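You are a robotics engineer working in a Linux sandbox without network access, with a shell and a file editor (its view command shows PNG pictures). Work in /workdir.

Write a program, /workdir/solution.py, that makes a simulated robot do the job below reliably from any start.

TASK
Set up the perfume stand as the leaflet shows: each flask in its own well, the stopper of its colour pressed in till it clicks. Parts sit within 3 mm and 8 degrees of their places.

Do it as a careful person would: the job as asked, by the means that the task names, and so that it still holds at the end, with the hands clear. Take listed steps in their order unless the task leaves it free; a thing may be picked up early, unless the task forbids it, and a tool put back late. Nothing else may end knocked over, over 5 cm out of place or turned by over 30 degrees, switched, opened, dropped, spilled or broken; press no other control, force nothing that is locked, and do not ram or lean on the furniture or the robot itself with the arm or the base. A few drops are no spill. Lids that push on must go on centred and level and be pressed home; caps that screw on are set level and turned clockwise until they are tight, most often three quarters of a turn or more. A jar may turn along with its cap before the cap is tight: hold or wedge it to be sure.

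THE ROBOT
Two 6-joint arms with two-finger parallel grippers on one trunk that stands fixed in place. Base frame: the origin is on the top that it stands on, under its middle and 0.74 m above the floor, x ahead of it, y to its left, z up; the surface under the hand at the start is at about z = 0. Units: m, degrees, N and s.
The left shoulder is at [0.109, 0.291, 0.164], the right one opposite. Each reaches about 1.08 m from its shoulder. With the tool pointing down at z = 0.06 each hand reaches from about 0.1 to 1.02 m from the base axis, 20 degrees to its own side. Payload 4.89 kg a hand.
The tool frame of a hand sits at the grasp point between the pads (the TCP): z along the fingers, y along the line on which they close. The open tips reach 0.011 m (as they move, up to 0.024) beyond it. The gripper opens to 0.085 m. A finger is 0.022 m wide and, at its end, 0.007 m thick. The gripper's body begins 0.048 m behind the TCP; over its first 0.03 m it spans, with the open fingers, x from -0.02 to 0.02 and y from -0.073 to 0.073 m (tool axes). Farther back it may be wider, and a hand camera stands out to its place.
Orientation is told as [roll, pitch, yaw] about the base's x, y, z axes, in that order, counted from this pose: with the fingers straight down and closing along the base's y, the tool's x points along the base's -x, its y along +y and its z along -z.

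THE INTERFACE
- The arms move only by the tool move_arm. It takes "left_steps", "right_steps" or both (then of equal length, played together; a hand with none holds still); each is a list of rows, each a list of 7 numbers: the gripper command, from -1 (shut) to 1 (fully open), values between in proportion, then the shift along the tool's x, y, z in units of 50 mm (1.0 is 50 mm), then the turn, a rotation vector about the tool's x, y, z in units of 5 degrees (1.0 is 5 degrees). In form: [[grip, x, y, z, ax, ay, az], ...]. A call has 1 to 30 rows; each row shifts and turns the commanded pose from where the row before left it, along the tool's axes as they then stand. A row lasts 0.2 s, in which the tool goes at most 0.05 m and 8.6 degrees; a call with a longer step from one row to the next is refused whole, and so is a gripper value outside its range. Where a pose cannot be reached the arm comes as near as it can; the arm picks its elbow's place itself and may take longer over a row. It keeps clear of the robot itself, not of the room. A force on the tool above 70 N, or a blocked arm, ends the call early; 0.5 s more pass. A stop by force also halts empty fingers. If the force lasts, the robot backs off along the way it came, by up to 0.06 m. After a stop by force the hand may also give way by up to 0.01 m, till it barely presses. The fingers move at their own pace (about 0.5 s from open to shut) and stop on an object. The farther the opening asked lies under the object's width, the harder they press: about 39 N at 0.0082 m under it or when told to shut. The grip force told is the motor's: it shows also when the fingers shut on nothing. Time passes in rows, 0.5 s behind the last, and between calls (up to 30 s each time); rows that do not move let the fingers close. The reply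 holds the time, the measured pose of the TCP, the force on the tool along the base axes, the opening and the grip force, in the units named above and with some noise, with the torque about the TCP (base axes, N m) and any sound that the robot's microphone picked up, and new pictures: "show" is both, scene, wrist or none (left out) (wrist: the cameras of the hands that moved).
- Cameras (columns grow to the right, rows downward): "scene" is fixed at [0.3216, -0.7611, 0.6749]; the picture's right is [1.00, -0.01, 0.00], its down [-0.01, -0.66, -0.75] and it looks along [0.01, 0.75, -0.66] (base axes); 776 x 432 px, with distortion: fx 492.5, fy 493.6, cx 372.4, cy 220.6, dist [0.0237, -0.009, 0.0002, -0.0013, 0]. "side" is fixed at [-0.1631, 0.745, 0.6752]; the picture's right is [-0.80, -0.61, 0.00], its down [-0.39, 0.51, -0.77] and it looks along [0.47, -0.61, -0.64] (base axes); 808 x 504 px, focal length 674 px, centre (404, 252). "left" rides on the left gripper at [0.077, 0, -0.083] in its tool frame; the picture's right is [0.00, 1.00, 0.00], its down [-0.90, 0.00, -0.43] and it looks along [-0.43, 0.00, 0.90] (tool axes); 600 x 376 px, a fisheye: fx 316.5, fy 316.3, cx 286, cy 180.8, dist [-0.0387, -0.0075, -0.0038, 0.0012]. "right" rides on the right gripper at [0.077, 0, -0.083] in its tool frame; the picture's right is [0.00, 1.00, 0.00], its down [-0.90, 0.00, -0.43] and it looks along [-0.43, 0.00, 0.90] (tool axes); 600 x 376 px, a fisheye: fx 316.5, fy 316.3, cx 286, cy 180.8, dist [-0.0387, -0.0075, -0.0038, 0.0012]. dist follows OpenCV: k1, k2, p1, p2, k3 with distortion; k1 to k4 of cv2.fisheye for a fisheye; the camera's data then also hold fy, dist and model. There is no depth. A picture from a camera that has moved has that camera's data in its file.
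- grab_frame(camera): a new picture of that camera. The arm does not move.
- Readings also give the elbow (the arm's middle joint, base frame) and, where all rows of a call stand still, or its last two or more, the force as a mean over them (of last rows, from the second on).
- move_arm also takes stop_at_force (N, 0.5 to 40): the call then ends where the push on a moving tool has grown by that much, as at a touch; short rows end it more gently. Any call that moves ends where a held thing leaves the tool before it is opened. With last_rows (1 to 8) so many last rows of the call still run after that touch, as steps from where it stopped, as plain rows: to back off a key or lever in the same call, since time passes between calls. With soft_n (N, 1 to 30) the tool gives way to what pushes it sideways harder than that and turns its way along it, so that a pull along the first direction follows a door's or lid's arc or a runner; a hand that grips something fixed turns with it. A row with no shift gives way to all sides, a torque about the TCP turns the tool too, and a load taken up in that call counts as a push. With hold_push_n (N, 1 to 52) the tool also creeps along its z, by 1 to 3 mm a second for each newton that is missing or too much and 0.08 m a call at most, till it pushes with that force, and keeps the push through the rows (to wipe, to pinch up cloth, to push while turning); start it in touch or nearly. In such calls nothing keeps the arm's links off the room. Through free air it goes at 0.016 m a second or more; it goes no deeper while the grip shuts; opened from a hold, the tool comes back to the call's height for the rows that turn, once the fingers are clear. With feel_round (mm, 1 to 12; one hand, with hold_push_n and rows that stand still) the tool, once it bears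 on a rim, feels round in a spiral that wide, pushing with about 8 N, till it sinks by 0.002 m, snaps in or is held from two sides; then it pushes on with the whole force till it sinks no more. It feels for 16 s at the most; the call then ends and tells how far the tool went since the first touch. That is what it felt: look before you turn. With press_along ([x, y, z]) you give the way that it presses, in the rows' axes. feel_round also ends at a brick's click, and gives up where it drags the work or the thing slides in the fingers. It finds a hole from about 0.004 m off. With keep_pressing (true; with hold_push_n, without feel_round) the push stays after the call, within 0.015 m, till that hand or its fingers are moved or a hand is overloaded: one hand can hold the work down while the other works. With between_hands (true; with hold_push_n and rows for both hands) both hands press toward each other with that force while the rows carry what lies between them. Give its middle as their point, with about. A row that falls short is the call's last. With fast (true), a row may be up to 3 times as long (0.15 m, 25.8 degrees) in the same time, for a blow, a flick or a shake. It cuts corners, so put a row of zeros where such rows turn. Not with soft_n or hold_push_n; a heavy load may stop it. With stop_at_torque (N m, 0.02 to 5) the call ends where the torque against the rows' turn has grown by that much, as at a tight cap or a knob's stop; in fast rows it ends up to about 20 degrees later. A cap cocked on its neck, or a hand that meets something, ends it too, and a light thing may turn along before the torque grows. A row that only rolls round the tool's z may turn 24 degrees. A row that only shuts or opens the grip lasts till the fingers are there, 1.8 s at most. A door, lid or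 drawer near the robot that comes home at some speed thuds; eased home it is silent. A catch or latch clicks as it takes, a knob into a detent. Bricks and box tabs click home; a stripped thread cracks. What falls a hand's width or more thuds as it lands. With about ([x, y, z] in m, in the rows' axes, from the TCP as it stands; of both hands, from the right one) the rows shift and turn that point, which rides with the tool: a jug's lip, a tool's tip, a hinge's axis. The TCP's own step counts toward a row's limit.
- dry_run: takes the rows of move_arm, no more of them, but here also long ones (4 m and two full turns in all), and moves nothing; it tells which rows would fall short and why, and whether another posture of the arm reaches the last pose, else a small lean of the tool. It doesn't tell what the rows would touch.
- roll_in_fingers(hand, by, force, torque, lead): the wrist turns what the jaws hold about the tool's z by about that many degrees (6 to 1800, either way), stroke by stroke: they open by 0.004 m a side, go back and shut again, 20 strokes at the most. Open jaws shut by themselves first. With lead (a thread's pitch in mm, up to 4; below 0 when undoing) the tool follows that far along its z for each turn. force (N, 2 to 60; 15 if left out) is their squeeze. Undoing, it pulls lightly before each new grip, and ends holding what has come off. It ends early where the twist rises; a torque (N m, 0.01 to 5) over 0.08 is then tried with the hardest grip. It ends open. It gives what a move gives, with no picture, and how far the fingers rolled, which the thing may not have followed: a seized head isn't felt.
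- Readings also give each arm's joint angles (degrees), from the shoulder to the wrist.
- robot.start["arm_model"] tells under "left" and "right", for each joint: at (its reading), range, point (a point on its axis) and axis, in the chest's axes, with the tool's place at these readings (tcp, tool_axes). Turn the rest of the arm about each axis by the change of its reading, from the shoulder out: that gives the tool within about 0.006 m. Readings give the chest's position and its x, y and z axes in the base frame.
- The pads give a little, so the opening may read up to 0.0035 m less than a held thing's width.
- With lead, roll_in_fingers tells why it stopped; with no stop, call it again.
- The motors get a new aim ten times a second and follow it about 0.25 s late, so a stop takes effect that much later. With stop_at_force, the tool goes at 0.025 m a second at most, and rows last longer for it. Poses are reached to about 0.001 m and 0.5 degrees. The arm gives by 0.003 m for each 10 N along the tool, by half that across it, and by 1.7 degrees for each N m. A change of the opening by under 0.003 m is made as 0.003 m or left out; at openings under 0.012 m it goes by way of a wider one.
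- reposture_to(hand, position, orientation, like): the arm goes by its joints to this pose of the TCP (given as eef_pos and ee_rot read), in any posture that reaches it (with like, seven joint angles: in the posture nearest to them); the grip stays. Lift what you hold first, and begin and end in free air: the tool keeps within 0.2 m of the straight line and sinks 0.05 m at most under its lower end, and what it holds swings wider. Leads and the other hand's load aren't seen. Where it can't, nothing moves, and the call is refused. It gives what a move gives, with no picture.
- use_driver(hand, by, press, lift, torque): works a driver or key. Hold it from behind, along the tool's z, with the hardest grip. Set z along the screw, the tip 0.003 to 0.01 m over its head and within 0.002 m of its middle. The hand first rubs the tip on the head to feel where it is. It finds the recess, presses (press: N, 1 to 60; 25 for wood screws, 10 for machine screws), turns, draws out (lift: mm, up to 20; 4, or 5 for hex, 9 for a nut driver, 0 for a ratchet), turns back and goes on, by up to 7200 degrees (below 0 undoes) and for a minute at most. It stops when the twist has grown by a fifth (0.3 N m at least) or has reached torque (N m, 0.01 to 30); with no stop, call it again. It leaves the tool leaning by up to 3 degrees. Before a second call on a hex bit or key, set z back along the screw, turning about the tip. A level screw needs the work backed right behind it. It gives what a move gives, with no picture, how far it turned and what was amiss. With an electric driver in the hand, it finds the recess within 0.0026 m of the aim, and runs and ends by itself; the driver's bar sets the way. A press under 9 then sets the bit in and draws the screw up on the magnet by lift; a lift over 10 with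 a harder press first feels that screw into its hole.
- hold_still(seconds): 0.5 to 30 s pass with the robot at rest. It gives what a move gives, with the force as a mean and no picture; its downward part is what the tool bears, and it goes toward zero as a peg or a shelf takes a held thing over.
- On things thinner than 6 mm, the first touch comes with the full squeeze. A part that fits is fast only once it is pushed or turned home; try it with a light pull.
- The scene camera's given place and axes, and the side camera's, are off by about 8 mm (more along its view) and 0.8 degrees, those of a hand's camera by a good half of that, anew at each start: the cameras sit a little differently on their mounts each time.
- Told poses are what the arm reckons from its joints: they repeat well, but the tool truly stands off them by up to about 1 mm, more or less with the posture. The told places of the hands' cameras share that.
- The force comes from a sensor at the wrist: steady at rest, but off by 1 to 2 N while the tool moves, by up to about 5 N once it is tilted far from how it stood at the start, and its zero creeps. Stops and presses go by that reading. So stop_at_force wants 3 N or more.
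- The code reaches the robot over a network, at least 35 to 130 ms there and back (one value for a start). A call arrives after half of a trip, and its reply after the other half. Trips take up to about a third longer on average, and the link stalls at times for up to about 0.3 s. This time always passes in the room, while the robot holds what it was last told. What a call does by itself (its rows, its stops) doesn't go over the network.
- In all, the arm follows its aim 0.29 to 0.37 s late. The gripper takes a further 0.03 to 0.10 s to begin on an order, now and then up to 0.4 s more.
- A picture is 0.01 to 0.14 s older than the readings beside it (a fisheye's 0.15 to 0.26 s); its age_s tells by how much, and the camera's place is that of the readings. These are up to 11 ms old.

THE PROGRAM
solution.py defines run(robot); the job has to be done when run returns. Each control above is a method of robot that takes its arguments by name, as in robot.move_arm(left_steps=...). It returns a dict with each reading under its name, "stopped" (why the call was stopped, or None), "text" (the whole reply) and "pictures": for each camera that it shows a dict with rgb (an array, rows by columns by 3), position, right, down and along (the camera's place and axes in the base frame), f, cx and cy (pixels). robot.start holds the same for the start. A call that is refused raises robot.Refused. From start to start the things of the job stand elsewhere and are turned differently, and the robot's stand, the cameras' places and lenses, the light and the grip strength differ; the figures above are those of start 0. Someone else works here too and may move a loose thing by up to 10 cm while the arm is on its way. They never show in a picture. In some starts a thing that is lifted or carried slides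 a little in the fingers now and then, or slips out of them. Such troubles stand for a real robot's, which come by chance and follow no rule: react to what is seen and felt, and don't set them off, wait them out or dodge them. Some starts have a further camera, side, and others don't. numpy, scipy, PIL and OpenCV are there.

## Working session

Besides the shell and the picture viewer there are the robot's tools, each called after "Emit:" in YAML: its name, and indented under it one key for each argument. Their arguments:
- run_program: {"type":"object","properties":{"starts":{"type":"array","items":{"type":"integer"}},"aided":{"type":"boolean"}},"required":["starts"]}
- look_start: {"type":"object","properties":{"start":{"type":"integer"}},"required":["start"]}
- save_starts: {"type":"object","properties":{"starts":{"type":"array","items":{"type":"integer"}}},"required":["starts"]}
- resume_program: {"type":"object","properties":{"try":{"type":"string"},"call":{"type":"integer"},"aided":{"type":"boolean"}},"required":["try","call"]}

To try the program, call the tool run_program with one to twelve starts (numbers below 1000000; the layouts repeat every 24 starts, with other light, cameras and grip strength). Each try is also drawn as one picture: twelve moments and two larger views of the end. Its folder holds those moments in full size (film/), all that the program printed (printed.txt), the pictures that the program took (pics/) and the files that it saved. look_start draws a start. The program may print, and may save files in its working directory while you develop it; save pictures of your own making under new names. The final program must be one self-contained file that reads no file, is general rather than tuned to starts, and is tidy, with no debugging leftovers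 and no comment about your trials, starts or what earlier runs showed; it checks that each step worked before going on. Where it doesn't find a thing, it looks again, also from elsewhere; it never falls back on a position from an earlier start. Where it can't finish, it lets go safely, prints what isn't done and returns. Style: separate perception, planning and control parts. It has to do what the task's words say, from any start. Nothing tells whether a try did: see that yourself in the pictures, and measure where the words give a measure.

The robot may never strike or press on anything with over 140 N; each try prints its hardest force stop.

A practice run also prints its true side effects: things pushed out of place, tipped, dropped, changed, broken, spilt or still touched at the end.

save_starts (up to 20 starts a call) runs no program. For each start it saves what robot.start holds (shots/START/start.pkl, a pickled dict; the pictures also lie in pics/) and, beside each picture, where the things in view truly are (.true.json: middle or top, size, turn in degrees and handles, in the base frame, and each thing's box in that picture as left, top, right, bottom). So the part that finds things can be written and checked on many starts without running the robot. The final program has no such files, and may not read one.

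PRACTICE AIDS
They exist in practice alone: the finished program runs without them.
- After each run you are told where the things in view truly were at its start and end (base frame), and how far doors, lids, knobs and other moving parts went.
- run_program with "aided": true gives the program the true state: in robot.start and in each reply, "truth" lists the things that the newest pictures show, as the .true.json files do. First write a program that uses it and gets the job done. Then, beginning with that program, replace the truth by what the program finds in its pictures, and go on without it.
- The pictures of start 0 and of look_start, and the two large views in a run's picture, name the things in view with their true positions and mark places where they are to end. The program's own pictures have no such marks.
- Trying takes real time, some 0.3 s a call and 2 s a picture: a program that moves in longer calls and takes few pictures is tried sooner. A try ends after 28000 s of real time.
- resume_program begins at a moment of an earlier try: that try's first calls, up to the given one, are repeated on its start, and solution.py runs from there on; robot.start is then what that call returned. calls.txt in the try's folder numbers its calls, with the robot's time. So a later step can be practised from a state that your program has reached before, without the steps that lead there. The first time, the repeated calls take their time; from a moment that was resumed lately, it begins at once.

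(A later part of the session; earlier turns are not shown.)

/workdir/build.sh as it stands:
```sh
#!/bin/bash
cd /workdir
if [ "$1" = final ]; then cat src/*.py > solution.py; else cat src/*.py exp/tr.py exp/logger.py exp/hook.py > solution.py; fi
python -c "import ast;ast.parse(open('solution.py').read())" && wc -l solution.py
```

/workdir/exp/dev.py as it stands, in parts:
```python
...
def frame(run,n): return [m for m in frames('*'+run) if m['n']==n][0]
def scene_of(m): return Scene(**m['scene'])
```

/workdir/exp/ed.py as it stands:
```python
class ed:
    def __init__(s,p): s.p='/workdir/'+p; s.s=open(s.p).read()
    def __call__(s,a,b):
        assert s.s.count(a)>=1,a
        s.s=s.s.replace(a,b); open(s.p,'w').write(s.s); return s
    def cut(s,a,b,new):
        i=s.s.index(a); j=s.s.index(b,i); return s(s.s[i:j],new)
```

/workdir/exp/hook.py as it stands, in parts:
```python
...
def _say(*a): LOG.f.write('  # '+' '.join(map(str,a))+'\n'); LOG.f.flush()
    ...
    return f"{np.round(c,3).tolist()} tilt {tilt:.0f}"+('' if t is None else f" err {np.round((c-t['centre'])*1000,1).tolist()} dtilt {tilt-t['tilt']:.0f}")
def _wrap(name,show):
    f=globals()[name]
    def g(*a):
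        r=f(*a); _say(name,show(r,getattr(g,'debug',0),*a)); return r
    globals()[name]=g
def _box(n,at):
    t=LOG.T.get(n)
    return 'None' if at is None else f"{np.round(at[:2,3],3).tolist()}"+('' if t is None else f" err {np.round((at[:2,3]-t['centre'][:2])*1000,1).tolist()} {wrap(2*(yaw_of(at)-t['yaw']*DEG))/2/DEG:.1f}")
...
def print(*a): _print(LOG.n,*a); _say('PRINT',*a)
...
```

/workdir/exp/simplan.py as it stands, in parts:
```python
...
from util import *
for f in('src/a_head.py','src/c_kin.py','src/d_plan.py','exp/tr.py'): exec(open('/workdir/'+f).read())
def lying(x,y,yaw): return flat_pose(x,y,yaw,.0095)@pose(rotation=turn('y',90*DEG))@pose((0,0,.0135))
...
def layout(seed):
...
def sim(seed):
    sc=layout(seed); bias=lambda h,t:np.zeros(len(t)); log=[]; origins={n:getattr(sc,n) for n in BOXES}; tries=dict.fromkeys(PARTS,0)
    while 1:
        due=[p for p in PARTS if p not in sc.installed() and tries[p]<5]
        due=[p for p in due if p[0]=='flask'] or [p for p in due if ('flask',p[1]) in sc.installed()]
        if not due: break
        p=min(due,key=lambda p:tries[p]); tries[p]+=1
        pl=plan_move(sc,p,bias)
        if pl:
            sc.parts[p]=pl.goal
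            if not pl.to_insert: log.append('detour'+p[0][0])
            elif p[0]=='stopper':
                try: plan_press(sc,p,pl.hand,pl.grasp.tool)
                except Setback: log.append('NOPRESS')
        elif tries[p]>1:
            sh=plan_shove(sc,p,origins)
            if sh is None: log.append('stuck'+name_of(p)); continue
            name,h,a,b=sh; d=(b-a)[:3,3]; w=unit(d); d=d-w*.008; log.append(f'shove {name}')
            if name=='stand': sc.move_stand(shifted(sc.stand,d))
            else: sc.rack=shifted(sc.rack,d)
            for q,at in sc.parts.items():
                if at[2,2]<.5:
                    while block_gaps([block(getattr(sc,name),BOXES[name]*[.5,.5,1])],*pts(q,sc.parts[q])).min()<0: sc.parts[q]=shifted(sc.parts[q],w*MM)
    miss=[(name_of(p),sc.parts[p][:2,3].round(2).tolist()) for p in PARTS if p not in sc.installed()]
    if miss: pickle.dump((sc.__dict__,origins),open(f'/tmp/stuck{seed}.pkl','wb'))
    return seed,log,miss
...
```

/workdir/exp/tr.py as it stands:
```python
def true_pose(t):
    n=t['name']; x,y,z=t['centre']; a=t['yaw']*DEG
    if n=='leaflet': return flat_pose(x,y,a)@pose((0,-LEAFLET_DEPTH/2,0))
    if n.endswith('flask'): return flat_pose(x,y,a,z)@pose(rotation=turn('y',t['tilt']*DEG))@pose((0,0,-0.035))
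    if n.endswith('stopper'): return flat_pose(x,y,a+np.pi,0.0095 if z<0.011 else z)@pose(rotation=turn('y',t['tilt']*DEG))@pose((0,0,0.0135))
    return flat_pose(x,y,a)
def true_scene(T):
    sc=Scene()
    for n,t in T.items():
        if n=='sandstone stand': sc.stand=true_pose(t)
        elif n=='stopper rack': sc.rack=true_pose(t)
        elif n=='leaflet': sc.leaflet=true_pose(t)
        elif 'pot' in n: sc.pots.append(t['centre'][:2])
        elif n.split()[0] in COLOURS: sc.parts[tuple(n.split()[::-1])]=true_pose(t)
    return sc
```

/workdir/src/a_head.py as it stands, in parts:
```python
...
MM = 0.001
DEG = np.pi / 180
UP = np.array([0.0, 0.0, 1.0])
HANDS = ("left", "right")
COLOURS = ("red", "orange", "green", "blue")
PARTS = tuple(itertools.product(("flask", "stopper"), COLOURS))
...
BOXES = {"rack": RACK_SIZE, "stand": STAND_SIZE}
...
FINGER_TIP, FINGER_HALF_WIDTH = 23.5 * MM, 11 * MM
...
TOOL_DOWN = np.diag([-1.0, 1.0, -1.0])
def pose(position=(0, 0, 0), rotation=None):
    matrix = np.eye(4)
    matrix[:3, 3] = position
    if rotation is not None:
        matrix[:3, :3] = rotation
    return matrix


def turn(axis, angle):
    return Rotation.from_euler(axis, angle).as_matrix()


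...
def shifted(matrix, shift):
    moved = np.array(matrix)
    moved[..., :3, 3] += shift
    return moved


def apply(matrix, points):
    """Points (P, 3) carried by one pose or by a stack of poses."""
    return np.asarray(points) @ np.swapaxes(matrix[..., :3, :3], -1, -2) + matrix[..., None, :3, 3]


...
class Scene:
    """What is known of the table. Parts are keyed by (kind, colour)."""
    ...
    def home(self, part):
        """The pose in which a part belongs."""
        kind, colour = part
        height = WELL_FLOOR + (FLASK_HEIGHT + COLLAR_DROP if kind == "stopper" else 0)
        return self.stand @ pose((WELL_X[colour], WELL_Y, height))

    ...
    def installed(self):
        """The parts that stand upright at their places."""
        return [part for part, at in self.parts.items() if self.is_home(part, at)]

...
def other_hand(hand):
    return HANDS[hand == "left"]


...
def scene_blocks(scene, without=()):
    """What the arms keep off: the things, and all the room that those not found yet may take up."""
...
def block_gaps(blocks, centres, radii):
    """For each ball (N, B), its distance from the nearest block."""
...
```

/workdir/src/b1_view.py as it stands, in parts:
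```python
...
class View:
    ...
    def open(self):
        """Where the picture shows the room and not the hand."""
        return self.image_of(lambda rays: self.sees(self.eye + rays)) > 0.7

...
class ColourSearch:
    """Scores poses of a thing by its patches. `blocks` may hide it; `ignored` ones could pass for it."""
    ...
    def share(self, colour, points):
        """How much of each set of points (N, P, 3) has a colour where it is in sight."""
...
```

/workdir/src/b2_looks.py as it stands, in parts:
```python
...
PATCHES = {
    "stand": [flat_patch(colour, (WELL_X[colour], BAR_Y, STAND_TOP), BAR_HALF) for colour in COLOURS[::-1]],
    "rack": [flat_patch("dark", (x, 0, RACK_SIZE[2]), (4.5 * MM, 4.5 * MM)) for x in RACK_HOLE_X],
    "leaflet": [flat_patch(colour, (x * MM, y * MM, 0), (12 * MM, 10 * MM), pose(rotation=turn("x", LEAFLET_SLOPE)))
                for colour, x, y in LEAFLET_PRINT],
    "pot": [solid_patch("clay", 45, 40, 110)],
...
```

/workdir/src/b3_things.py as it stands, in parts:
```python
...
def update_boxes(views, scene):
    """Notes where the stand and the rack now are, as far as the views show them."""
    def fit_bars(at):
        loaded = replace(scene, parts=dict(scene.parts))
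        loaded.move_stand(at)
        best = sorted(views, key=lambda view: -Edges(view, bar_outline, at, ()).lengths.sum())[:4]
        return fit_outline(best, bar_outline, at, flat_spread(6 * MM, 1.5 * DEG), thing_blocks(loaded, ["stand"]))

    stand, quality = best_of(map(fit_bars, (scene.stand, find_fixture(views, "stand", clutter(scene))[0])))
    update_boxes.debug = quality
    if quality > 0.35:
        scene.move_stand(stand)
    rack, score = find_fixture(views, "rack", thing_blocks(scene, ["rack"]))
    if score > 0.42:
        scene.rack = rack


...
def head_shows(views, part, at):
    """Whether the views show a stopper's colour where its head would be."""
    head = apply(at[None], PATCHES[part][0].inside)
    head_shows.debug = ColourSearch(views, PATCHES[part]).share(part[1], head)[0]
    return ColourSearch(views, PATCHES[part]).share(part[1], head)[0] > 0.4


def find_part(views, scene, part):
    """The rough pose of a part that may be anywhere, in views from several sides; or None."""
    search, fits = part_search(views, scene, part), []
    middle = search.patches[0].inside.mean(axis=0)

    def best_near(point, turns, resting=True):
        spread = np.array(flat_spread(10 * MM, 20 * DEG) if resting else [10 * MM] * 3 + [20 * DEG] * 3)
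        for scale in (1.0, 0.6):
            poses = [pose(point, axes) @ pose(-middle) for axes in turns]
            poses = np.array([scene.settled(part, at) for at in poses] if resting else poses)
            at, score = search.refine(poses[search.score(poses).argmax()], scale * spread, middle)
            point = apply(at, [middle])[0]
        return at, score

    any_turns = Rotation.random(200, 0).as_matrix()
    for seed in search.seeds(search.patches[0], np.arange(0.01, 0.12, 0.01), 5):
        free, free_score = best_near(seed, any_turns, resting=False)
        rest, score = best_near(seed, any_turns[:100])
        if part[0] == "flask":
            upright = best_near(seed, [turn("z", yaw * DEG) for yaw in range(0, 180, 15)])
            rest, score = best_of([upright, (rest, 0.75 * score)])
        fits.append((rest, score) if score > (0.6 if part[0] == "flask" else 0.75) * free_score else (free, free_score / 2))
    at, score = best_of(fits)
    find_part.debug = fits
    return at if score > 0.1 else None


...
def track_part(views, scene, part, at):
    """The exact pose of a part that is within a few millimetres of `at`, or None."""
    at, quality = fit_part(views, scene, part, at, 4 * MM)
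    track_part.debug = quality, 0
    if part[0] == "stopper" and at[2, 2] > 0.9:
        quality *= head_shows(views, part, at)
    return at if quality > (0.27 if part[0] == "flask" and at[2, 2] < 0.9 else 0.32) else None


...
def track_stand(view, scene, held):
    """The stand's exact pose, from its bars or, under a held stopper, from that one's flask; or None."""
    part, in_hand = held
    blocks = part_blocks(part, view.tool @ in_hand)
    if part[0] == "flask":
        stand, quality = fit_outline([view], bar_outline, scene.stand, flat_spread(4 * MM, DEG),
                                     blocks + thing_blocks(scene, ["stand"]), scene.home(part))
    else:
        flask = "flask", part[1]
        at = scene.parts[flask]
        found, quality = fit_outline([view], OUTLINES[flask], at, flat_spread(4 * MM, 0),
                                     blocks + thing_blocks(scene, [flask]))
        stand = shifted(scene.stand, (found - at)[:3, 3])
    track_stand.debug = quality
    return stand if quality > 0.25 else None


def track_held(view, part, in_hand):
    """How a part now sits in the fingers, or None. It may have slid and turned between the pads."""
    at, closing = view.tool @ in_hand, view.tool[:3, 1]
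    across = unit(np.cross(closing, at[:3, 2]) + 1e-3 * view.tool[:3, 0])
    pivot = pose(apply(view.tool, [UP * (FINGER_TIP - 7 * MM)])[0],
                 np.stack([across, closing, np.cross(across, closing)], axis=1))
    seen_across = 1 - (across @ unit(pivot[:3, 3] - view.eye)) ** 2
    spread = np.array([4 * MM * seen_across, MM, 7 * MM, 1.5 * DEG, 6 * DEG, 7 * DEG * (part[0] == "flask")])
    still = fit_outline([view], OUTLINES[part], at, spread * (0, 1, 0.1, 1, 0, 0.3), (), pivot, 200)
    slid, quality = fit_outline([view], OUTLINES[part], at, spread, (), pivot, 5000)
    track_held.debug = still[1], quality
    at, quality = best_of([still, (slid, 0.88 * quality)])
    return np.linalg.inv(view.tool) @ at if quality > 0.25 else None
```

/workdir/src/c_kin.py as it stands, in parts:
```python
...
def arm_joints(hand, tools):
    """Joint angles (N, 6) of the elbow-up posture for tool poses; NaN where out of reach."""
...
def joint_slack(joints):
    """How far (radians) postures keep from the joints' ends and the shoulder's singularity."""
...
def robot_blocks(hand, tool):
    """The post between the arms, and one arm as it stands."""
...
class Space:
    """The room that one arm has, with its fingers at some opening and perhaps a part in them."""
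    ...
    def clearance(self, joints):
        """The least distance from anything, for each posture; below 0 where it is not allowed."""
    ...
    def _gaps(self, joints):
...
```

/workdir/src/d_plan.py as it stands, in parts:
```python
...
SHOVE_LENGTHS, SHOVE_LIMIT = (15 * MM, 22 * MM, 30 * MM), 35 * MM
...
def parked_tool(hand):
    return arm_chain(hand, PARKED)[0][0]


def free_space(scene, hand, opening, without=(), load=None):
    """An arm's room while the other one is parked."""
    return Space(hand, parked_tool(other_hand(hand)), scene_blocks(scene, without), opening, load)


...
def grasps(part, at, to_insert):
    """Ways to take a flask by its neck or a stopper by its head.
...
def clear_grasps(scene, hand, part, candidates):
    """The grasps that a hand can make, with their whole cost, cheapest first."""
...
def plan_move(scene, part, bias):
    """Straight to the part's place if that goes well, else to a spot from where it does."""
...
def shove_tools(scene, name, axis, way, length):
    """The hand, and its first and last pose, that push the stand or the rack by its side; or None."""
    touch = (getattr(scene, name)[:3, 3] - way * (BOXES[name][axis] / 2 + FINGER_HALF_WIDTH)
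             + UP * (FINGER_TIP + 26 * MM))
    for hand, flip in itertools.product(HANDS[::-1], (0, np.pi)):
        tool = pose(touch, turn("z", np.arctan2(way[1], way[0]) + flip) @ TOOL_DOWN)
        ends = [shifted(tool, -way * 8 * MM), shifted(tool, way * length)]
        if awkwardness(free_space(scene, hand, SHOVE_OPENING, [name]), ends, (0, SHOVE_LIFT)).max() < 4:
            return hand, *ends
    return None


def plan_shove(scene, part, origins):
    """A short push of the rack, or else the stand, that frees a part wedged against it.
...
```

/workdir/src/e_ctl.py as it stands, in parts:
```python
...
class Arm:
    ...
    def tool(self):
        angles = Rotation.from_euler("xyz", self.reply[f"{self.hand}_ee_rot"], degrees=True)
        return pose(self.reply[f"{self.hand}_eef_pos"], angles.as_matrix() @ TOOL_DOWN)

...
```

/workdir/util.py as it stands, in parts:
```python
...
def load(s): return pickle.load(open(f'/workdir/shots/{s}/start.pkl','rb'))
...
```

View /workdir/v/a.png

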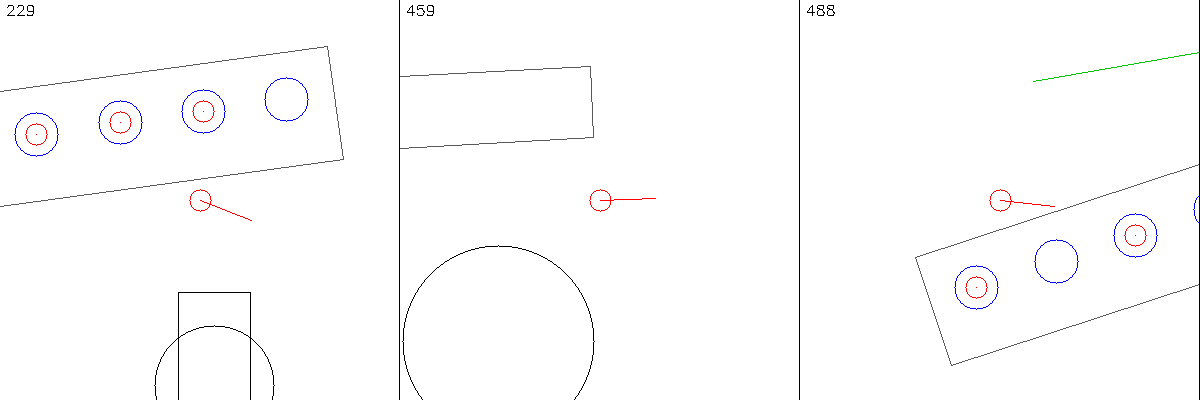

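```bash
cd /workdir && cat src/b1_view.py src/b2_looks.py
```

```text
# ======================================================================================
# PERCEPTION
# ======================================================================================

# Per colour: hue and its spread in degrees, and the saturation from which it counts.
HUES = {"red": (350, 16, 0.45), "orange": (27, 10, 0.6), "green": (130, 45, 0.2),
        "blue": (230, 22, 0.3), "gold": (45, 14, 0.45), "clay": (17, 9, 0.52)}
EDGE_FLOOR = 0.035


@dataclass
class Mount:
    """How a hand's camera truly sits, in the axes of its told place."""
    offset: np.ndarray = field(default_factory=pose)


def sample(image, pixels):
    """Values of an image at (N, P, 2) pixel positions; zero outside it."""
    return cv2.remap(image, pixels.astype(np.float32), None, cv2.INTER_LINEAR)


def free_sight(eye, points, blocks):
    """For each point, the share of the way from the eye to it that is free of the blocks."""
    shares = np.ones(len(points))
    for frame, half, rounding in blocks:
        start = (eye - frame[:3, 3]) @ frame[:3, :3]
        span = (points - eye) @ frame[:3, :3] + 1e-12
        first, second = (-half - rounding - start) / span, (half + rounding - start) / span
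        enter, leave = np.minimum(first, second).max(axis=1), np.maximum(first, second).min(axis=1)
        shares = np.where((0 < enter) & (enter < np.minimum(leave, shares)), enter, shares)
    return shares


class View:
    """A picture from a hand's fisheye camera, with what is needed to read it."""

    def __init__(self, picture, mount, tool, width):
        axes = np.stack([picture["right"], picture["down"], picture["along"]], axis=1)
        self.told = pose(picture["position"], Rotation.from_matrix(axes).as_matrix())
        self.mount, self.tool = mount, tool
        self.focal = np.array([picture["f"], picture["fy"]])
        self.centre = np.array([picture["cx"], picture["cy"]])
        self.lens = np.append(picture["dist"][::-1], 1.0)
        self.rgb = np.asarray(picture["rgb"], np.uint8)
        self.fingers = [block(tool @ pose((0, 0, -0.08)), (0.036, 0.05, 0.032))]
        for side, (y, z, *half) in itertools.product((1, -1), (
                (4, 5, 11, 3.5, 19), (10, -3, 11, 5, 20), (17, -36, 21, 18, 21))):
            self.fingers.append(block(tool @ pose((0, side * (width / 2 + y * MM), z * MM)),
                                      np.array(half) * MM))

    @property
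    def camera(self):
        return self.told @ self.mount.offset

    @property
    def eye(self):
        return self.camera[:3, 3]

    def smooth(self):
        return cv2.GaussianBlur(self.rgb.astype(np.float32), (0, 0), 0.7)

    def project(self, points):
        camera, lens, focal, centre = (item.astype(points.dtype)
                                       for item in (self.camera, self.lens, self.focal, self.centre))
        x, y, z = np.tensordot(camera[:3, :3], points - camera[:3, 3], (0, -1))
        aside = np.sqrt(x * x + y * y) + 1e-12
        angle = np.minimum(np.arctan2(aside, z), 1.5)
        scale = angle * np.polyval(lens, angle**2) / aside
        return np.stack([x * scale * focal[0] + centre[0], y * scale * focal[1] + centre[1]], axis=-1)

    def rays(self, pixels):
        flat = (pixels - self.centre) / self.focal
        bent = angle = np.linalg.norm(flat, axis=-1, keepdims=True) + 1e-12
        for _ in range(8):
            angle = bent / np.polyval(self.lens, np.minimum(angle, 1.5) ** 2)
        return np.concatenate([flat * np.sin(angle) / bent, np.cos(angle)], -1) @ self.camera[:3, :3].T

    def sees(self, points, blocks=()):
        pixels = self.project(points)
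        inside = ((pixels > 3) & (pixels < np.array(self.rgb.shape[1::-1]) - 4)).all(axis=1)
        inside &= np.linalg.norm((pixels - self.centre) / self.focal, axis=1) < 0.98
        return inside & (free_sight(self.eye, points, self.fingers + list(blocks)) > 0.99)

    def image_of(self, value_of_rays):
        rows, columns = self.rgb.shape[:2]
        pixels = np.stack(np.meshgrid(np.arange(1.5, columns, 4), np.arange(1.5, rows, 4)), axis=-1)
        values = value_of_rays(self.rays(pixels).reshape(-1, 3)).reshape(pixels.shape[:2])
        return cv2.resize(values.astype(np.float32), (columns, rows))

    def open(self):
        """Where the picture shows the room and not the hand."""
        return self.image_of(lambda rays: self.sees(self.eye + rays)) > 0.7

    def depths(self, blocks, ignored):
        """How far each pixel sees down from the eye; 0 where it shows one of the `ignored` blocks."""
        def depth(rays):
            ends = self.eye + 2 * rays
            return (np.minimum(self.eye[2], -2 * rays[:, 2] * free_sight(self.eye, ends, blocks))
                    * (free_sight(self.eye, ends, ignored) == 1))

        return self.image_of(depth) * self.open

    def colours(self):
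        """For each colour, how surely (0 to 255) each pixel has it. The table sets the white balance."""
        rgb = self.smooth()
        logs = np.log(rgb[::4, ::4][self.open[::4, ::4]] + 1)
        logs = logs[(logs.min(axis=1) > np.quantile(logs.min(axis=1), 0.5))]
        tints = logs - logs.mean(axis=1, keepdims=True)
        tint = np.array([0.08, 0.0, -0.08])
        for spread in (0.2, 0.1, 0.05, 0.05):
            weights = np.exp(-np.sum((tints - tint) ** 2, axis=1) / spread**2) + 1e-30
            tint = weights @ tints / weights.sum()
        hsv = cv2.cvtColor(rgb / np.exp(tint, dtype=np.float32), cv2.COLOR_RGB2HSV)
        hue, saturation, value = cv2.split(hsv)
        vivid = np.clip((saturation * value - 8) / 10, 0, 1) * self.open
        maps = {}
        for name, (middle, spread, least) in HUES.items():
            off = np.abs((hue - middle + 180) % 360 - 180) / spread
            maps[name] = (np.clip(2.5 - 2 * off, 0, 1) * vivid
                          * np.clip(0.5 + (saturation - least) / 0.15, 0, 1))
        around = cv2.morphologyEx(value, cv2.MORPH_CLOSE, np.ones((21, 21)))
        maps["dark"] = np.clip((0.55 - (value + 8) / (around + 8)) / 0.15, 0, 1) * self.open
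        return {name: np.uint8(255 * sureness) for name, sureness in maps.items()}


@functools.lru_cache(maxsize=9)
def edge_map(view):
    """The squared colour gradient as a vector at twice its angle, and its strength."""
    rgb = view.smooth()
    level = 8 * (cv2.GaussianBlur(rgb, (0, 0), 4) + 15)
    slopes = [cv2.Sobel(rgb, cv2.CV_32F, *order) / level for order in ((1, 0), (0, 1))]
    dx, dy = (2 * slope - slope.mean(axis=2, keepdims=True) for slope in slopes)
    return np.stack([dx * dx - dy * dy, 2 * dx * dy, dx * dx + dy * dy], axis=-1).mean(axis=2)


@functools.lru_cache(maxsize=4)
def soft_edge_map(view):
    edges = edge_map(view)
    return cv2.GaussianBlur(edges[..., :2] / (edges[..., 2:] + EDGE_FLOOR**2), (0, 0), 1.2)


# ---- finding a thing by its colours

@dataclass
class Patch:
    """Points in a thing's frame that show a colour, and points around them that do not."""
    colour: str
    inside: np.ndarray
    outside: np.ndarray
    weight: float = 1.0


def nudged(at, pivot, steps):
    """A pose moved by each of some steps (N, 6): shifts along and turns about the pivot's axes."""
    moves = np.tile(np.eye(4), (len(steps), 1, 1))
    moves[:, :3, 3], moves[:, :3, :3] = steps[:, :3], Rotation.from_rotvec(steps[:, 3:]).as_matrix()
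    return pivot @ moves @ np.linalg.inv(pivot) @ at


def flat_spread(shift, angle):
    return shift, shift, 0, 0, 0, angle


class ColourSearch:
    """Scores poses of a thing by its patches. `blocks` may hide it; `ignored` ones could pass for it."""

    def __init__(self, views, patches, blocks=(), ignored=()):
        self.patches = patches
        self.views = [(view, view.depths(blocks, ignored)) for view in views]

    def share(self, colour, points):
        """How much of each set of points (N, P, 3) has a colour where it is in sight."""
        points, coloured, seen = points.astype(np.float32), 0.0, 0.2 * np.sqrt(len(self.views))
        for view, depths in self.views:
            pixels = view.project(points)
            in_sight = sample(depths, pixels) > np.maximum(0.95 * (view.eye[2] - points[..., 2]), 0.01)
            coloured += (sample(view.colours[colour], pixels) * in_sight).mean(axis=1)
            seen += in_sight.mean(axis=1)
        return coloured / seen / 255

    def contrast(self, patch, poses):
        inside, outside = (self.share(patch.colour, apply(poses, points))
                           for points in (patch.inside, patch.outside))
        return np.maximum(inside - 2 * outside, 0)

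    def score(self, poses):
        logs = [np.log(self.contrast(patch, poses) + 0.05) for patch in self.patches]
        return np.exp(np.average(logs, 0, [patch.weight for patch in self.patches])) - 0.05

    def seeds(self, patch, levels, count):
        """The likeliest places of a patch's middle, from the blobs of its colour, at the given heights."""
        points = [np.append(TABLE_MIDDLE, 0)]
        for view, depths in self.views:
            blobs = np.uint8((view.colours[patch.colour] > 127) & (depths > view.eye[2] / 2))
            *_, stats, middles = cv2.connectedComponentsWithStats(blobs)
            rays = view.rays(middles[1:][stats[1:, cv2.CC_STAT_AREA] > 6])
            points += [view.eye + rays * (level - view.eye[2]) / rays[:, 2:] for level in levels]
        points = np.vstack(points)
        points = points[(np.abs(points[:, :2] - TABLE_MIDDLE) < TABLE_HALF).all(axis=1)][:30000]
        radius = np.ptp(patch.inside[:, :2], axis=0).min() / 2
        votes = (self.share(patch.colour, points[:, None] + radius * directions(12))
                 - 3 * self.share(patch.colour, points[:, None] + 0.1 * directions(12) * [1, 1, 0.1]))
        chosen = []
        while len(chosen) < count and votes.max() > 0.05:
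            chosen.append(points[votes.argmax()])
            votes[np.linalg.norm(points - chosen[-1], axis=1) < 18 * MM + 2 * radius] = 0
        return chosen

    def refine(self, at, spread, middle=(0, 0, 0)):
        """The best pose within about `spread` (base axes, about a point of the thing), and its score."""
        rng = np.random.default_rng(0)
        for scale in (1.0, 0.6, 0.35, 0.2):
            pivot, steps = pose(apply(at, [middle])[0]), scale * rng.uniform(-1, 1, (200, 6)) * spread
            best = np.argsort(-self.score(nudged(at, pivot, steps)))[:4]
            at = nudged(at, pivot, steps[best].mean(axis=0, keepdims=True))[0]
        return at, self.score(at[None])[0]


# ---- measuring a thing by its outline: short pieces (N, 2, 3) of the edges that an eye in its frame sees

class Edges:
    """The visible pieces of an outline in one view, and how they move with the thing."""

    def __init__(self, view, outline, at, blocks):
        pieces = outline(apply(np.linalg.inv(at), [view.eye])[0])
        pieces = pieces[view.sees(apply(at, pieces.mean(axis=1)), blocks)]
        ends = view.project(apply(at, pieces))
        along = ends[:, 1] - ends[:, 0]
        self.view, self.model, self.pixels = view, pieces.mean(axis=1), ends.mean(axis=1)
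        self.points = apply(at, self.model)
        self.lengths = np.minimum(np.linalg.norm(along, axis=1), 5.0)
        self.normals = unit(along) @ [[0, 1], [-1, 0]]
        nx, ny = self.normals.T
        self.doubled = np.stack([nx * nx - ny * ny, 2 * nx * ny], axis=1).astype(np.float32)

    def motion(self, pivot):
        """Pixel motion (6, P, 2) for unit shifts along and turns about the pivot's axes."""
        axes = pivot[:3, :3].T[:, None]
        moves = np.concatenate([axes + 0 * self.points, np.cross(axes, self.points - pivot[:3, 3])])
        return (self.view.project(self.points + 1e-5 * moves) - self.view.project(self.points)) / 1e-5

    def support(self, shifts):
        """How much edge lies under the pieces, for each set of pixel shifts (N, P, 2)."""
        found = sample(soft_edge_map(self.view), self.pixels + shifts)
        return np.maximum((found * self.doubled).sum(axis=-1), 0) ** 2 @ self.lengths

    def match(self, reach):
        """For each piece, the offset of the likeliest edge along its normal, and a weight."""
        steps = np.arange(-2 * reach - 1, 2 * reach + 1.1, 0.5)
        found = sample(edge_map(self.view), self.pixels[:, None] + steps[:, None] * self.normals[:, None])
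        power = np.maximum((found[..., :2] * self.doubled[:, None]).sum(axis=-1), 0)
        sure = (power / (found[..., 2] + EDGE_FLOOR**2 / 2))[:, 1:-1] ** 2
        strength = ndimage.gaussian_filter1d(np.sqrt(power), 0.8, axis=1)
        before, peak, after = strength[:, :-2], strength[:, 1:-1], strength[:, 2:]
        offsets = steps[1:-1] + 0.25 * (after - before) / np.maximum(2 * peak - before - after, 1e-9)
        weights = (peak >= before) * (peak > after) * sure * np.exp(-0.5 * (offsets / reach) ** 2)
        best = np.arange(len(weights)), weights.argmax(axis=1)
        return np.where(weights[best] > 0, offsets[best], 0.0), weights[best]


def visible_edges(views, outline, at, blocks):
    found = [Edges(view, outline, at, blocks) for view in views]
    return [edges for edges in found if len(edges.pixels) > 5]


def fit_outline(views, outline, at, spread, blocks=(), pivot=None, trials=1500):
    """Moves a thing till its outline lies on the edges in the views.

    It may shift along and turn about the pivot's axes (else its own) by about `spread`.
    Gives the pose and the share of the outline that is borne out.
    """
    def moved(step):
        return nudged(at, pivot, step[None] * spread)[0]

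    spread, pivot = np.array(spread, float), at if pivot is None else pivot
    step, rng = np.zeros(6), np.random.default_rng(0)
    for scale in (1.0, 0.35) if trials else ():
        tries = scale * rng.uniform(-1, 1, (trials, 6)) * (np.arange(trials) > 0)[:, None]
        support = np.zeros(trials)
        for edges in visible_edges(views, outline, moved(step), blocks):
            support += edges.support(np.tensordot(tries * spread, edges.motion(pivot), 1))
        strayed = np.sum(((step + tries) * (spread > 0)) ** 2, axis=1)
        step = step + tries[np.argmax(support * (1 - 0.02 * strayed))]
    quality = 0.0
    for reach in (2.0, 1.5, 1.0, 1.0, 0.8, 0.8):
        normal, pull, borne, total = 20 * np.eye(6), -20 * step, 0.0, 30.0
        for edges in visible_edges(views, outline, moved(step), blocks):
            offsets, weights = edges.match(reach)
            rates = (edges.motion(pivot) * edges.normals).sum(axis=-1) * spread[:, None]
            weights = weights * edges.lengths
            normal, pull = normal + rates * weights @ rates.T, pull + rates @ (weights * offsets)
            borne, total = borne + weights.sum(), total + edges.lengths.sum()
        step, quality = step + np.linalg.solve(normal, pull), borne / total
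    return moved(step), quality


# ---- how the things look

# Profiles from foot to top in mm: height, radius, share of the flask's own section, drawn as an edge.
FLASK_PROFILE = ((0, 0, 0, 0), (0, 0, 1, 1), (36, 0, 1, 1), (39.6, 0, 1, 1), (45, 0, 1, 0),
                 (52.4, 9.2, 0, 1), (70, 9.2, 0, 1), (70, 6.4, 0, 1), (70, 0, 0, 0))
STOPPER_PROFILE = ((-46.5, 0, 0, 0), (-46.5, 1.6, 0, 0), (-28.9, 1.6, 0, 0), (-23.5, 4.5, 0, 0),
                   (-14.5, 4.5, 0, 0), (-14.5, 7.5, 0, 0), (-12.5, 7.5, 0, 1), (-12.5, 4.7, 0, 1),
                   (-6.9, 9.0, 0, 0), (7.5, 8.9, 0, 0), (13.9, 5.7, 0, 0), (19.5, 1.3, 0, 0), (19.5, 0, 0, 0))
# A flask's section as faces: bearing in degrees and distance in mm; each has its like opposite.
FLASK_FACES = {"red": [(bearing, 18) for bearing in range(0, 180, 5)],
               "orange": [(0, 16.5), (45, 21.9), (90, 16.5), (135, 21.9)],
               "green": [(0, 17), (60, 17), (120, 17)],
               "blue": [(0, 22), (45, 20.9), (90, 11.5), (135, 20.9)]}
# The flasks in the leaflet's two lower drawings, in mm on the sheet.
LEAFLET_PRINT = (("green", 125, 71), ("blue", -39, 63), ("blue", 169, 71), ("green", -79, 70),
                 ("red", 36, 71), ("red", -160, 88))


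def rectangle_edges(middle, half, spacing):
    corners = np.array(middle) + np.array([(1, 1, 0), (-1, 1, 0), (-1, -1, 0), (1, -1, 0)]) * (*half[:2], 0)
    pieces = []
    for start, end in zip(corners, np.roll(corners, -1, axis=0)):
        points = np.linspace(start, end, 2 + int(np.linalg.norm(end - start) / spacing))
        pieces.append(np.stack([points[:-1], points[1:]], axis=1))
    return np.concatenate(pieces)


def bar_outline(_eye):
    return np.concatenate([rectangle_edges((x, BAR_Y, STAND_TOP), BAR_HALF, 1.5 * MM)
                           for x in WELL_X.values()])


class PartOutline:
    """A part as a stack of rings; gives its silhouette and drawn edges for an eye."""

    def __init__(self, part):
        profile = np.array(FLASK_PROFILE if part[0] == "flask" else STOPPER_PROFILE, float)
        rings = [profile[:1]]
        for low, high in zip(profile, profile[1:]):
            rings.append(np.linspace(low, high, 2 + int((high[0] - low[0]) / 1.5))[1:])
            rings[-1][:-1, 3] = 0
        heights, radii, shares, drawn = np.vstack(rings).T[..., None]
        angles = np.linspace(0, 2 * np.pi, 73 if part[0] == "flask" else 33)
        bearings, distances = np.array(FLASK_FACES[part[1]]).T[..., None]
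        section = 1 / np.max(np.abs(np.cos(angles - bearings * DEG)) / distances, axis=0)
        self.radii, self.heights = (radii + shares * section) * MM, heights[:, 0] * MM
        self.drawn = drawn[1:-1] > 0
        self.mesh = mesh = np.dstack([self.radii * np.cos(angles), self.radii * np.sin(angles),
                                      heights * MM + 0 * angles])
        self.normals = np.cross(mesh[:-1, 1:] - mesh[1:, :-1], mesh[1:, 1:] - mesh[:-1, :-1])

    def __call__(self, eye):
        mesh = self.mesh
        facing = ((eye - mesh[1:, 1:]) * self.normals).sum(axis=-1) > 0
        lengthwise = facing != np.roll(facing, 1, axis=1)
        around = (facing[:-1] != facing[1:]) | (facing[1:] & self.drawn)
        pieces = np.vstack([np.stack([mesh[:-1, :-1], mesh[1:, :-1]], axis=2)[lengthwise],
                            np.stack([mesh[1:-1, :-1], mesh[1:-1, 1:]], axis=2)[around]])
        middles = pieces.mean(axis=1, keepdims=True)
        sight = middles + np.geomspace(MM, 60 * MM, 16)[:, None] * unit(eye - middles)
        return pieces[~self.holds(sight).any(axis=1)]

    def holds(self, points):
        x, y, z = np.moveaxis(points, -1, 0)
        rings = np.interp(z, self.heights, np.arange(len(self.heights)))
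        angles = np.arctan2(y, x) / (2 * np.pi) % 1 * (self.radii.shape[1] - 1)
        return np.hypot(x, y) < ndimage.map_coordinates(self.radii, [rings, angles], order=1) - 0.2 * MM


def flat_patch(colour, middle, half, frame=np.eye(4)):
    half = np.array(half)
    inside, outside = (rectangle_edges(middle, size, 0.6 * size.max()).mean(axis=1)
                       for size in (half - half.min() / 2, half + half.min()))
    return Patch(colour, apply(frame, inside), apply(frame, outside))


def solid_patch(colour, height, half, around, weight=1.0):
    """An ellipsoid on the thing's axis, within a ball that is free of the colour; sizes in mm."""
    return Patch(colour, (UP * height + directions(30) * half) * MM,
                 (UP * height + directions(20) * around) * MM, weight)


def part_patches(part):
    kind, colour = part
    if kind == "stopper":
        plug, wand = solid_patch("gold", -20, (3.5, 3.5, 7), 0), solid_patch("gold", -36, (0.7, 0.7, 9), 16)
        return [solid_patch(colour, 2, (8, 8, 14), 28, 1.5),
                Patch("gold", np.vstack([plug.inside, wand.inside[::2]]), wand.outside)]
    return [solid_patch(colour, 32, (*(BODY_HALF[colour] / MM - 2), 15), 58, 2.0),
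            solid_patch("gold", 61, (8, 8, 9), 30)]


OUTLINES = {part: PartOutline(part) for part in PARTS}
PATCHES = {
    "stand": [flat_patch(colour, (WELL_X[colour], BAR_Y, STAND_TOP), BAR_HALF) for colour in COLOURS[::-1]],
    "rack": [flat_patch("dark", (x, 0, RACK_SIZE[2]), (4.5 * MM, 4.5 * MM)) for x in RACK_HOLE_X],
    "leaflet": [flat_patch(colour, (x * MM, y * MM, 0), (12 * MM, 10 * MM), pose(rotation=turn("x", LEAFLET_SLOPE)))
                for colour, x, y in LEAFLET_PRINT],
    "pot": [solid_patch("clay", 45, 40, 110)],
    **{part: part_patches(part) for part in PARTS}}
```

```bash
cd /workdir && export OMP_NUM_THREADS=1 && cat > /tmp/e.py <<'EOF'
exec(open('/workdir/exp/ed.py').read())
ed('src/b3_things.py')("    update_boxes.debug = quality\n","")("    head_shows.debug = ColourSearch(views, PATCHES[part]).share(part[1], head)[0]\n","")("    find_part.debug = fits\n","")("    track_part.debug = quality, 0\n","")("    track_stand.debug = quality\n","")("    track_held.debug = still[1], quality\n","")('''        fits.append((rest, score) if score > (0.6 if part[0] == "flask" else 0.75) * free_score else (free, free_score / 2))
''','''        at_rest = score > (0.6 if part[0] == "flask" else 0.75) * free_score
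        fits.append((rest, score) if at_rest else (free, free_score / 2))
''')
ed('exp/hook.py').cut('def _wrap','def _box','''_Q=[]; _B=[None]; _S=[0]; _fo=fit_outline; _bo=best_of; _sh=ColourSearch.share
def fit_outline(*a,**k):
    r=_fo(*a,**k); _Q.append(r[1]); return r
def best_of(f):
    f=list(f); _B[0]=f; return _bo(f)
def _share(*a):
    r=_sh(*a); _S[0]=r[0]; return r
ColourSearch.share=_share
def _wrap(name,show):
    f=globals()[name]
    def g(*a):
        k=len(_Q); r=f(*a); q=_Q[k:]
        d=_B[0] if name=='find_part' else _S[0] if name=='head_shows' else max(q) if name in('track_stand','update_boxes') else (q+[0])[:2]
        _say(name,show(r,d,*a)); return r
    globals()[name]=g
''')
EOF
python /tmp/e.py; cat > /tmp/l.py <<'EOF'
import sys; __name__='m'
exec(open('/workdir/exp/simplan.py').read())
for seed,c in((229,'blue'),(459,'green'),(488,'orange')):
    sc=layout(seed); p=('stopper',c); bias=lambda h,t:np.zeros(len(t))
    a=plan_move(sc,p,bias)
    for k in COLOURS: sc.parts['flask',k]=sc.home(('flask',k))
    b=plan_move(sc,p,bias); print(seed,a and (a.cost,a.to_insert),b and (b.cost,b.to_insert))
EOF
python /tmp/l.py
```

```text
229 None None
459 None None
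488 None None
```

```bash
cd /workdir && export OMP_NUM_THREADS=1 && cat > /tmp/l.py <<'EOF'
import sys; __name__='m'
exec(open('/workdir/exp/simplan.py').read())
np.set_printoptions(precision=1,suppress=True,linewidth=200)
for seed,c in((229,'blue'),(459,'green'),(488,'orange')):
  for stage in (0,1):
    sc=layout(seed); p=('stopper',c); at=sc.parts[p]
    if stage:
      for k in COLOURS: sc.parts['flask',k]=sc.home(('flask',k))
    R=[]
    for h in HANDS:
      for g in grasps(p,at,False):
        J=arm_joints(h,[g.tool,shifted(g.tool,UP*.045)])
        if not np.isfinite(J).all(): continue
        sp=free_space(sc,h,g.opening,[p]); e=Space(h,parked_tool(other_hand(h)),[],g.opening)
        R.append((sp.clearance(J).min(),f'{h} {g.width*1000:.0f} {g.opening*1000:.0f} {g.tool[:3,2]} {(J[0]/DEG).round()} slack {(joint_slack(J)/DEG).round()} self {e._gaps(J)*1000} all {sp._gaps(J)*1000}'))
    print(seed,stage); [print('  ',r[1]) for r in sorted(R)[::-1][:4]]
EOF
python /tmp/l.py
```

```text
229 0
   right 3 12 [-0.2 -0.4 -0.9] [ 61.  16. 119. 111.  93.  -6.] slack [37. 39.] self [ 0.4 18.6] all [ 0.4 18.6]
   left 3 12 [-0.2 -0.4 -0.9] [ 50.  11. 144. 167.  68. 120.] slack [12. 14.] self [ 0.4 18.6] all [ 0.4 18.6]
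   left 3 12 [-0.2 -0.4 -0.9] [ 50.  11. 144. 167.  68. -60.] slack [12. 14.] self [ 0.4 18.6] all [ 0.4 18.6]
   right 3 18 [-0.2 -0.4 -0.9] [ 61.  16. 119. 111.  93.  -6.] slack [37. 39.] self [-0.1 15.8] all [-0.1 15.8]
229 1
   right 3 12 [-0.2 -0.4 -0.9] [ 61.  16. 119. 111.  93.  -6.] slack [37. 39.] self [ 0.4 18.6] all [ 0.4 18.6]
   left 3 12 [-0.2 -0.4 -0.9] [ 50.  11. 144. 167.  68. 120.] slack [12. 14.] self [ 0.4 18.6] all [ 0.4 18.6]
   right 3 18 [-0.2 -0.4 -0.9] [ 61.  16. 119. 111.  93.  -6.] slack [37. 39.] self [-0.1 15.8] all [-0.1 15.8]
   left 3 18 [-0.2 -0.4 -0.9] [ 50.  11. 144. 167.  68. 120.] slack [12. 14.] self [-0.1 15.8] all [-0.1 15.8]
459 0
   right 66 75 [-0.6 -0.  -0.8] [-46.  -5. 153. 118. 118. -40.] slack [3. 7.] self [15.8 28. ] all [-3. 28.]
   right 66 75 [-0.6 -0.  -0.8] [-46.  -5. 153. 118. 118. 140.] slack [3. 7.] self [ 9.6 39.5] all [-9.9 20.1]
   right 19 31 [-0.   0.7 -0.7] [-92.  -5. 150. 100.  93.  -3.] slack [ 6. 10.] self [-10.   -5.8] all [-10.   -5.8]
   right 19 25 [-0.   0.7 -0.7] [-92.  -5. 150. 100.  93.  -3.] slack [ 6. 10.] self [-10.   -5.8] all [-10.   -5.8]
459 1
   right 66 75 [-0.6 -0.  -0.8] [-46.  -5. 153. 118. 118. -40.] slack [3. 7.] self [15.8 28. ] all [-3. 28.]
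   right 66 75 [-0.6 -0.  -0.8] [-46.  -5. 153. 118. 118. 140.] slack [3. 7.] self [ 9.6 39.5] all [-9.9 20.1]
   right 19 31 [-0.   0.7 -0.7] [-92.  -5. 150. 100.  93.  -3.] slack [ 6. 10.] self [-10.   -5.8] all [-10.   -5.8]
   right 19 25 [-0.   0.7 -0.7] [-92.  -5. 150. 100.  93.  -3.] slack [ 6. 10.] self [-10.   -5.8] all [-10.   -5.8]
488 0
   right 19 25 [-0.  -0.4 -0.9] [ 52.  28. 102. 110. 102. -30.] slack [50. 50.] self [13. 58.] all [-1.1 15.7]
   left 19 25 [-0.  -0.4 -0.9] [ 28.  12. 140. 162.  68. 114.] slack [16. 18.] self [13. 58.] all [-1.1 15.7]
   right 19 25 [-0.1 -0.6 -0.8] [ 54.  36.  91.  93. 108. -24.] slack [44. 44.] self [13.3 58.1] all [-1.1 15.1]
   left 19 25 [-0.1 -0.6 -0.8] [ 20.  16. 146. 173.  53. 107.] slack [10. 11.] self [13.3 58.3] all [-1.1 15.1]
488 1
   right 19 25 [-0.1 -0.6 -0.8] [ 54.  36.  91.  93. 108. -24.] slack [44. 44.] self [13.3 58.1] all [-1.1 15.1]
   left 19 25 [-0.1 -0.6 -0.8] [ 20.  16. 146. 173.  53. 107.] slack [10. 11.] self [13.3 58.3] all [-1.1 15.1]
   right 19 25 [-0.1 -0.5 -0.9] [ 53.  32.  97. 101. 105. -27.] slack [47. 47.] self [13.2 58.2] all [-1.2 15.4]
   left 19 25 [-0.1 -0.5 -0.9] [ 24.  13. 143. 167.  61. 110.] slack [13. 14.] self [13.2 58.2] all [-1.2 15.4]
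```

```bash
cd /workdir && export OMP_NUM_THREADS=1 && cat > /tmp/l.py <<'EOF'
import sys; __name__='m'
exec(open('/workdir/exp/simplan.py').read())
for seed in(229,459,488):
    d,origins=pickle.load(open(f'/tmp/stuck{seed}.pkl','rb')); scene=Scene(**d)
    part=[p for p in PARTS if p not in scene.installed()][0]; candidates = grasps(part, scene.parts[part], False)
    robot = [item for hand in HANDS for item in robot_blocks(hand, parked_tool(hand))]
    cover = np.array(list(itertools.product(np.linspace(-0.5, 0.5, 41), np.linspace(-0.5, 0.5, 15), [0.3])))
    for name in BOXES:
        at = getattr(scene, name)
        others = robot + scene_blocks(scene, [name, part] + scene.installed() * (name == "stand"))
        for length, axis, sign in itertools.product(SHOVE_LENGTHS, (1, 0), (1, -1)):
            way = sign * at[:3, axis]; moved = shifted(at, way * length)
            if way @ (scene.parts[part] - at)[:3, 3] > 0: continue
            after = replace(scene, **{name: moved})
            fr=min([cost for hand in HANDS for cost, _ in clear_grasps(after, hand, part, candidates)],default=None)
            if fr: print(seed,name,length,axis,sign,round(float(block_gaps(others, apply(moved, cover * BOXES[name]), 0.0).min()),3),round(fr,1),bool(shove_tools(scene,name,axis,way,length)))
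EOF
python /tmp/l.py
```

```text
459 rack 0.015 1 1 0.084 6.7 False
459 rack 0.022 1 1 0.085 6.7 False
459 rack 0.03 1 1 0.087 6.7 False
488 stand 0.015 1 -1 0.098 2.2 False
488 stand 0.022 1 -1 0.103 1.7 False
488 stand 0.03 1 -1 0.095 1.7 False
```

```bash
cd /workdir && export OMP_NUM_THREADS=1 && cat > /tmp/e.py <<'EOF'
exec(open('/workdir/exp/ed.py').read())
ed('src/d_plan.py').cut('    touch = (getattr','        ends = [shifted(tool, -way','''    tips = getattr(scene, name)[:3, 3] - way * (BOXES[name][axis] / 2 + FINGER_HALF_WIDTH) + UP * 26 * MM
    for lean, hand, flip in itertools.product((0, 20 * DEG, 35 * DEG), HANDS[::-1], (0, np.pi)):
        axes = turn("zyz", (flip, -lean, np.arctan2(way[1], way[0]))) @ TOOL_DOWN
        tool = pose(tips - FINGER_TIP * axes[:, 2], axes)
''')
EOF
python /tmp/e.py; python /tmp/l.py; python exp/simplan.py "[229,233,418,459,488]"; cat > /tmp/m.py <<'EOF'
exec(open('/workdir/exp/dev.py').read())
for n in (314,323,347):
    m=frame('017_start52',n); sc=scene_of(m); t=time.time(); r=plan_shove(sc,m['part'],{k:getattr(sc,k) for k in BOXES}); print(r and (r[:2],r[2][:3,3],r[3][:3,3]),time.time()-t)
EOF
python /tmp/m.py; ./build.sh
```

```text
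459 rack 0.015 1 1 0.084 6.7 False
459 rack 0.022 1 1 0.085 6.7 False
459 rack 0.03 1 1 0.087 6.7 False
488 stand 0.015 1 -1 0.098 2.2 True
488 stand 0.022 1 -1 0.103 1.7 True
488 stand 0.03 1 -1 0.095 1.7 True
229 ['stuckblue stopper', 'stuckblue stopper', 'stuckblue stopper', 'stuckblue stopper'] [('blue stopper', [0.15, 0.01])]
233 ['shove rack'] []
418 ['shove stand', 'detours'] []
459 ['stuckgreen stopper', 'stuckgreen stopper', 'stuckgreen stopper', 'stuckgreen stopper'] [('green stopper', [0.18, -0.5])]
488 ['detourf', 'detours', 'detours', 'shove stand'] []
end
(('rack', 'left'), array([ 0.22, -0.23,  0.05]), array([ 0.2 , -0.24,  0.05])) 0.39242029190063477
(('rack', 'left'), array([ 0.22, -0.23,  0.05]), array([ 0.2 , -0.24,  0.05])) 0.39440274238586426
(('rack', 'left'), array([ 0.13, -0.25,  0.05]), array([ 0.16, -0.24,  0.05])) 0.5340259075164795
1979 solution.py
```

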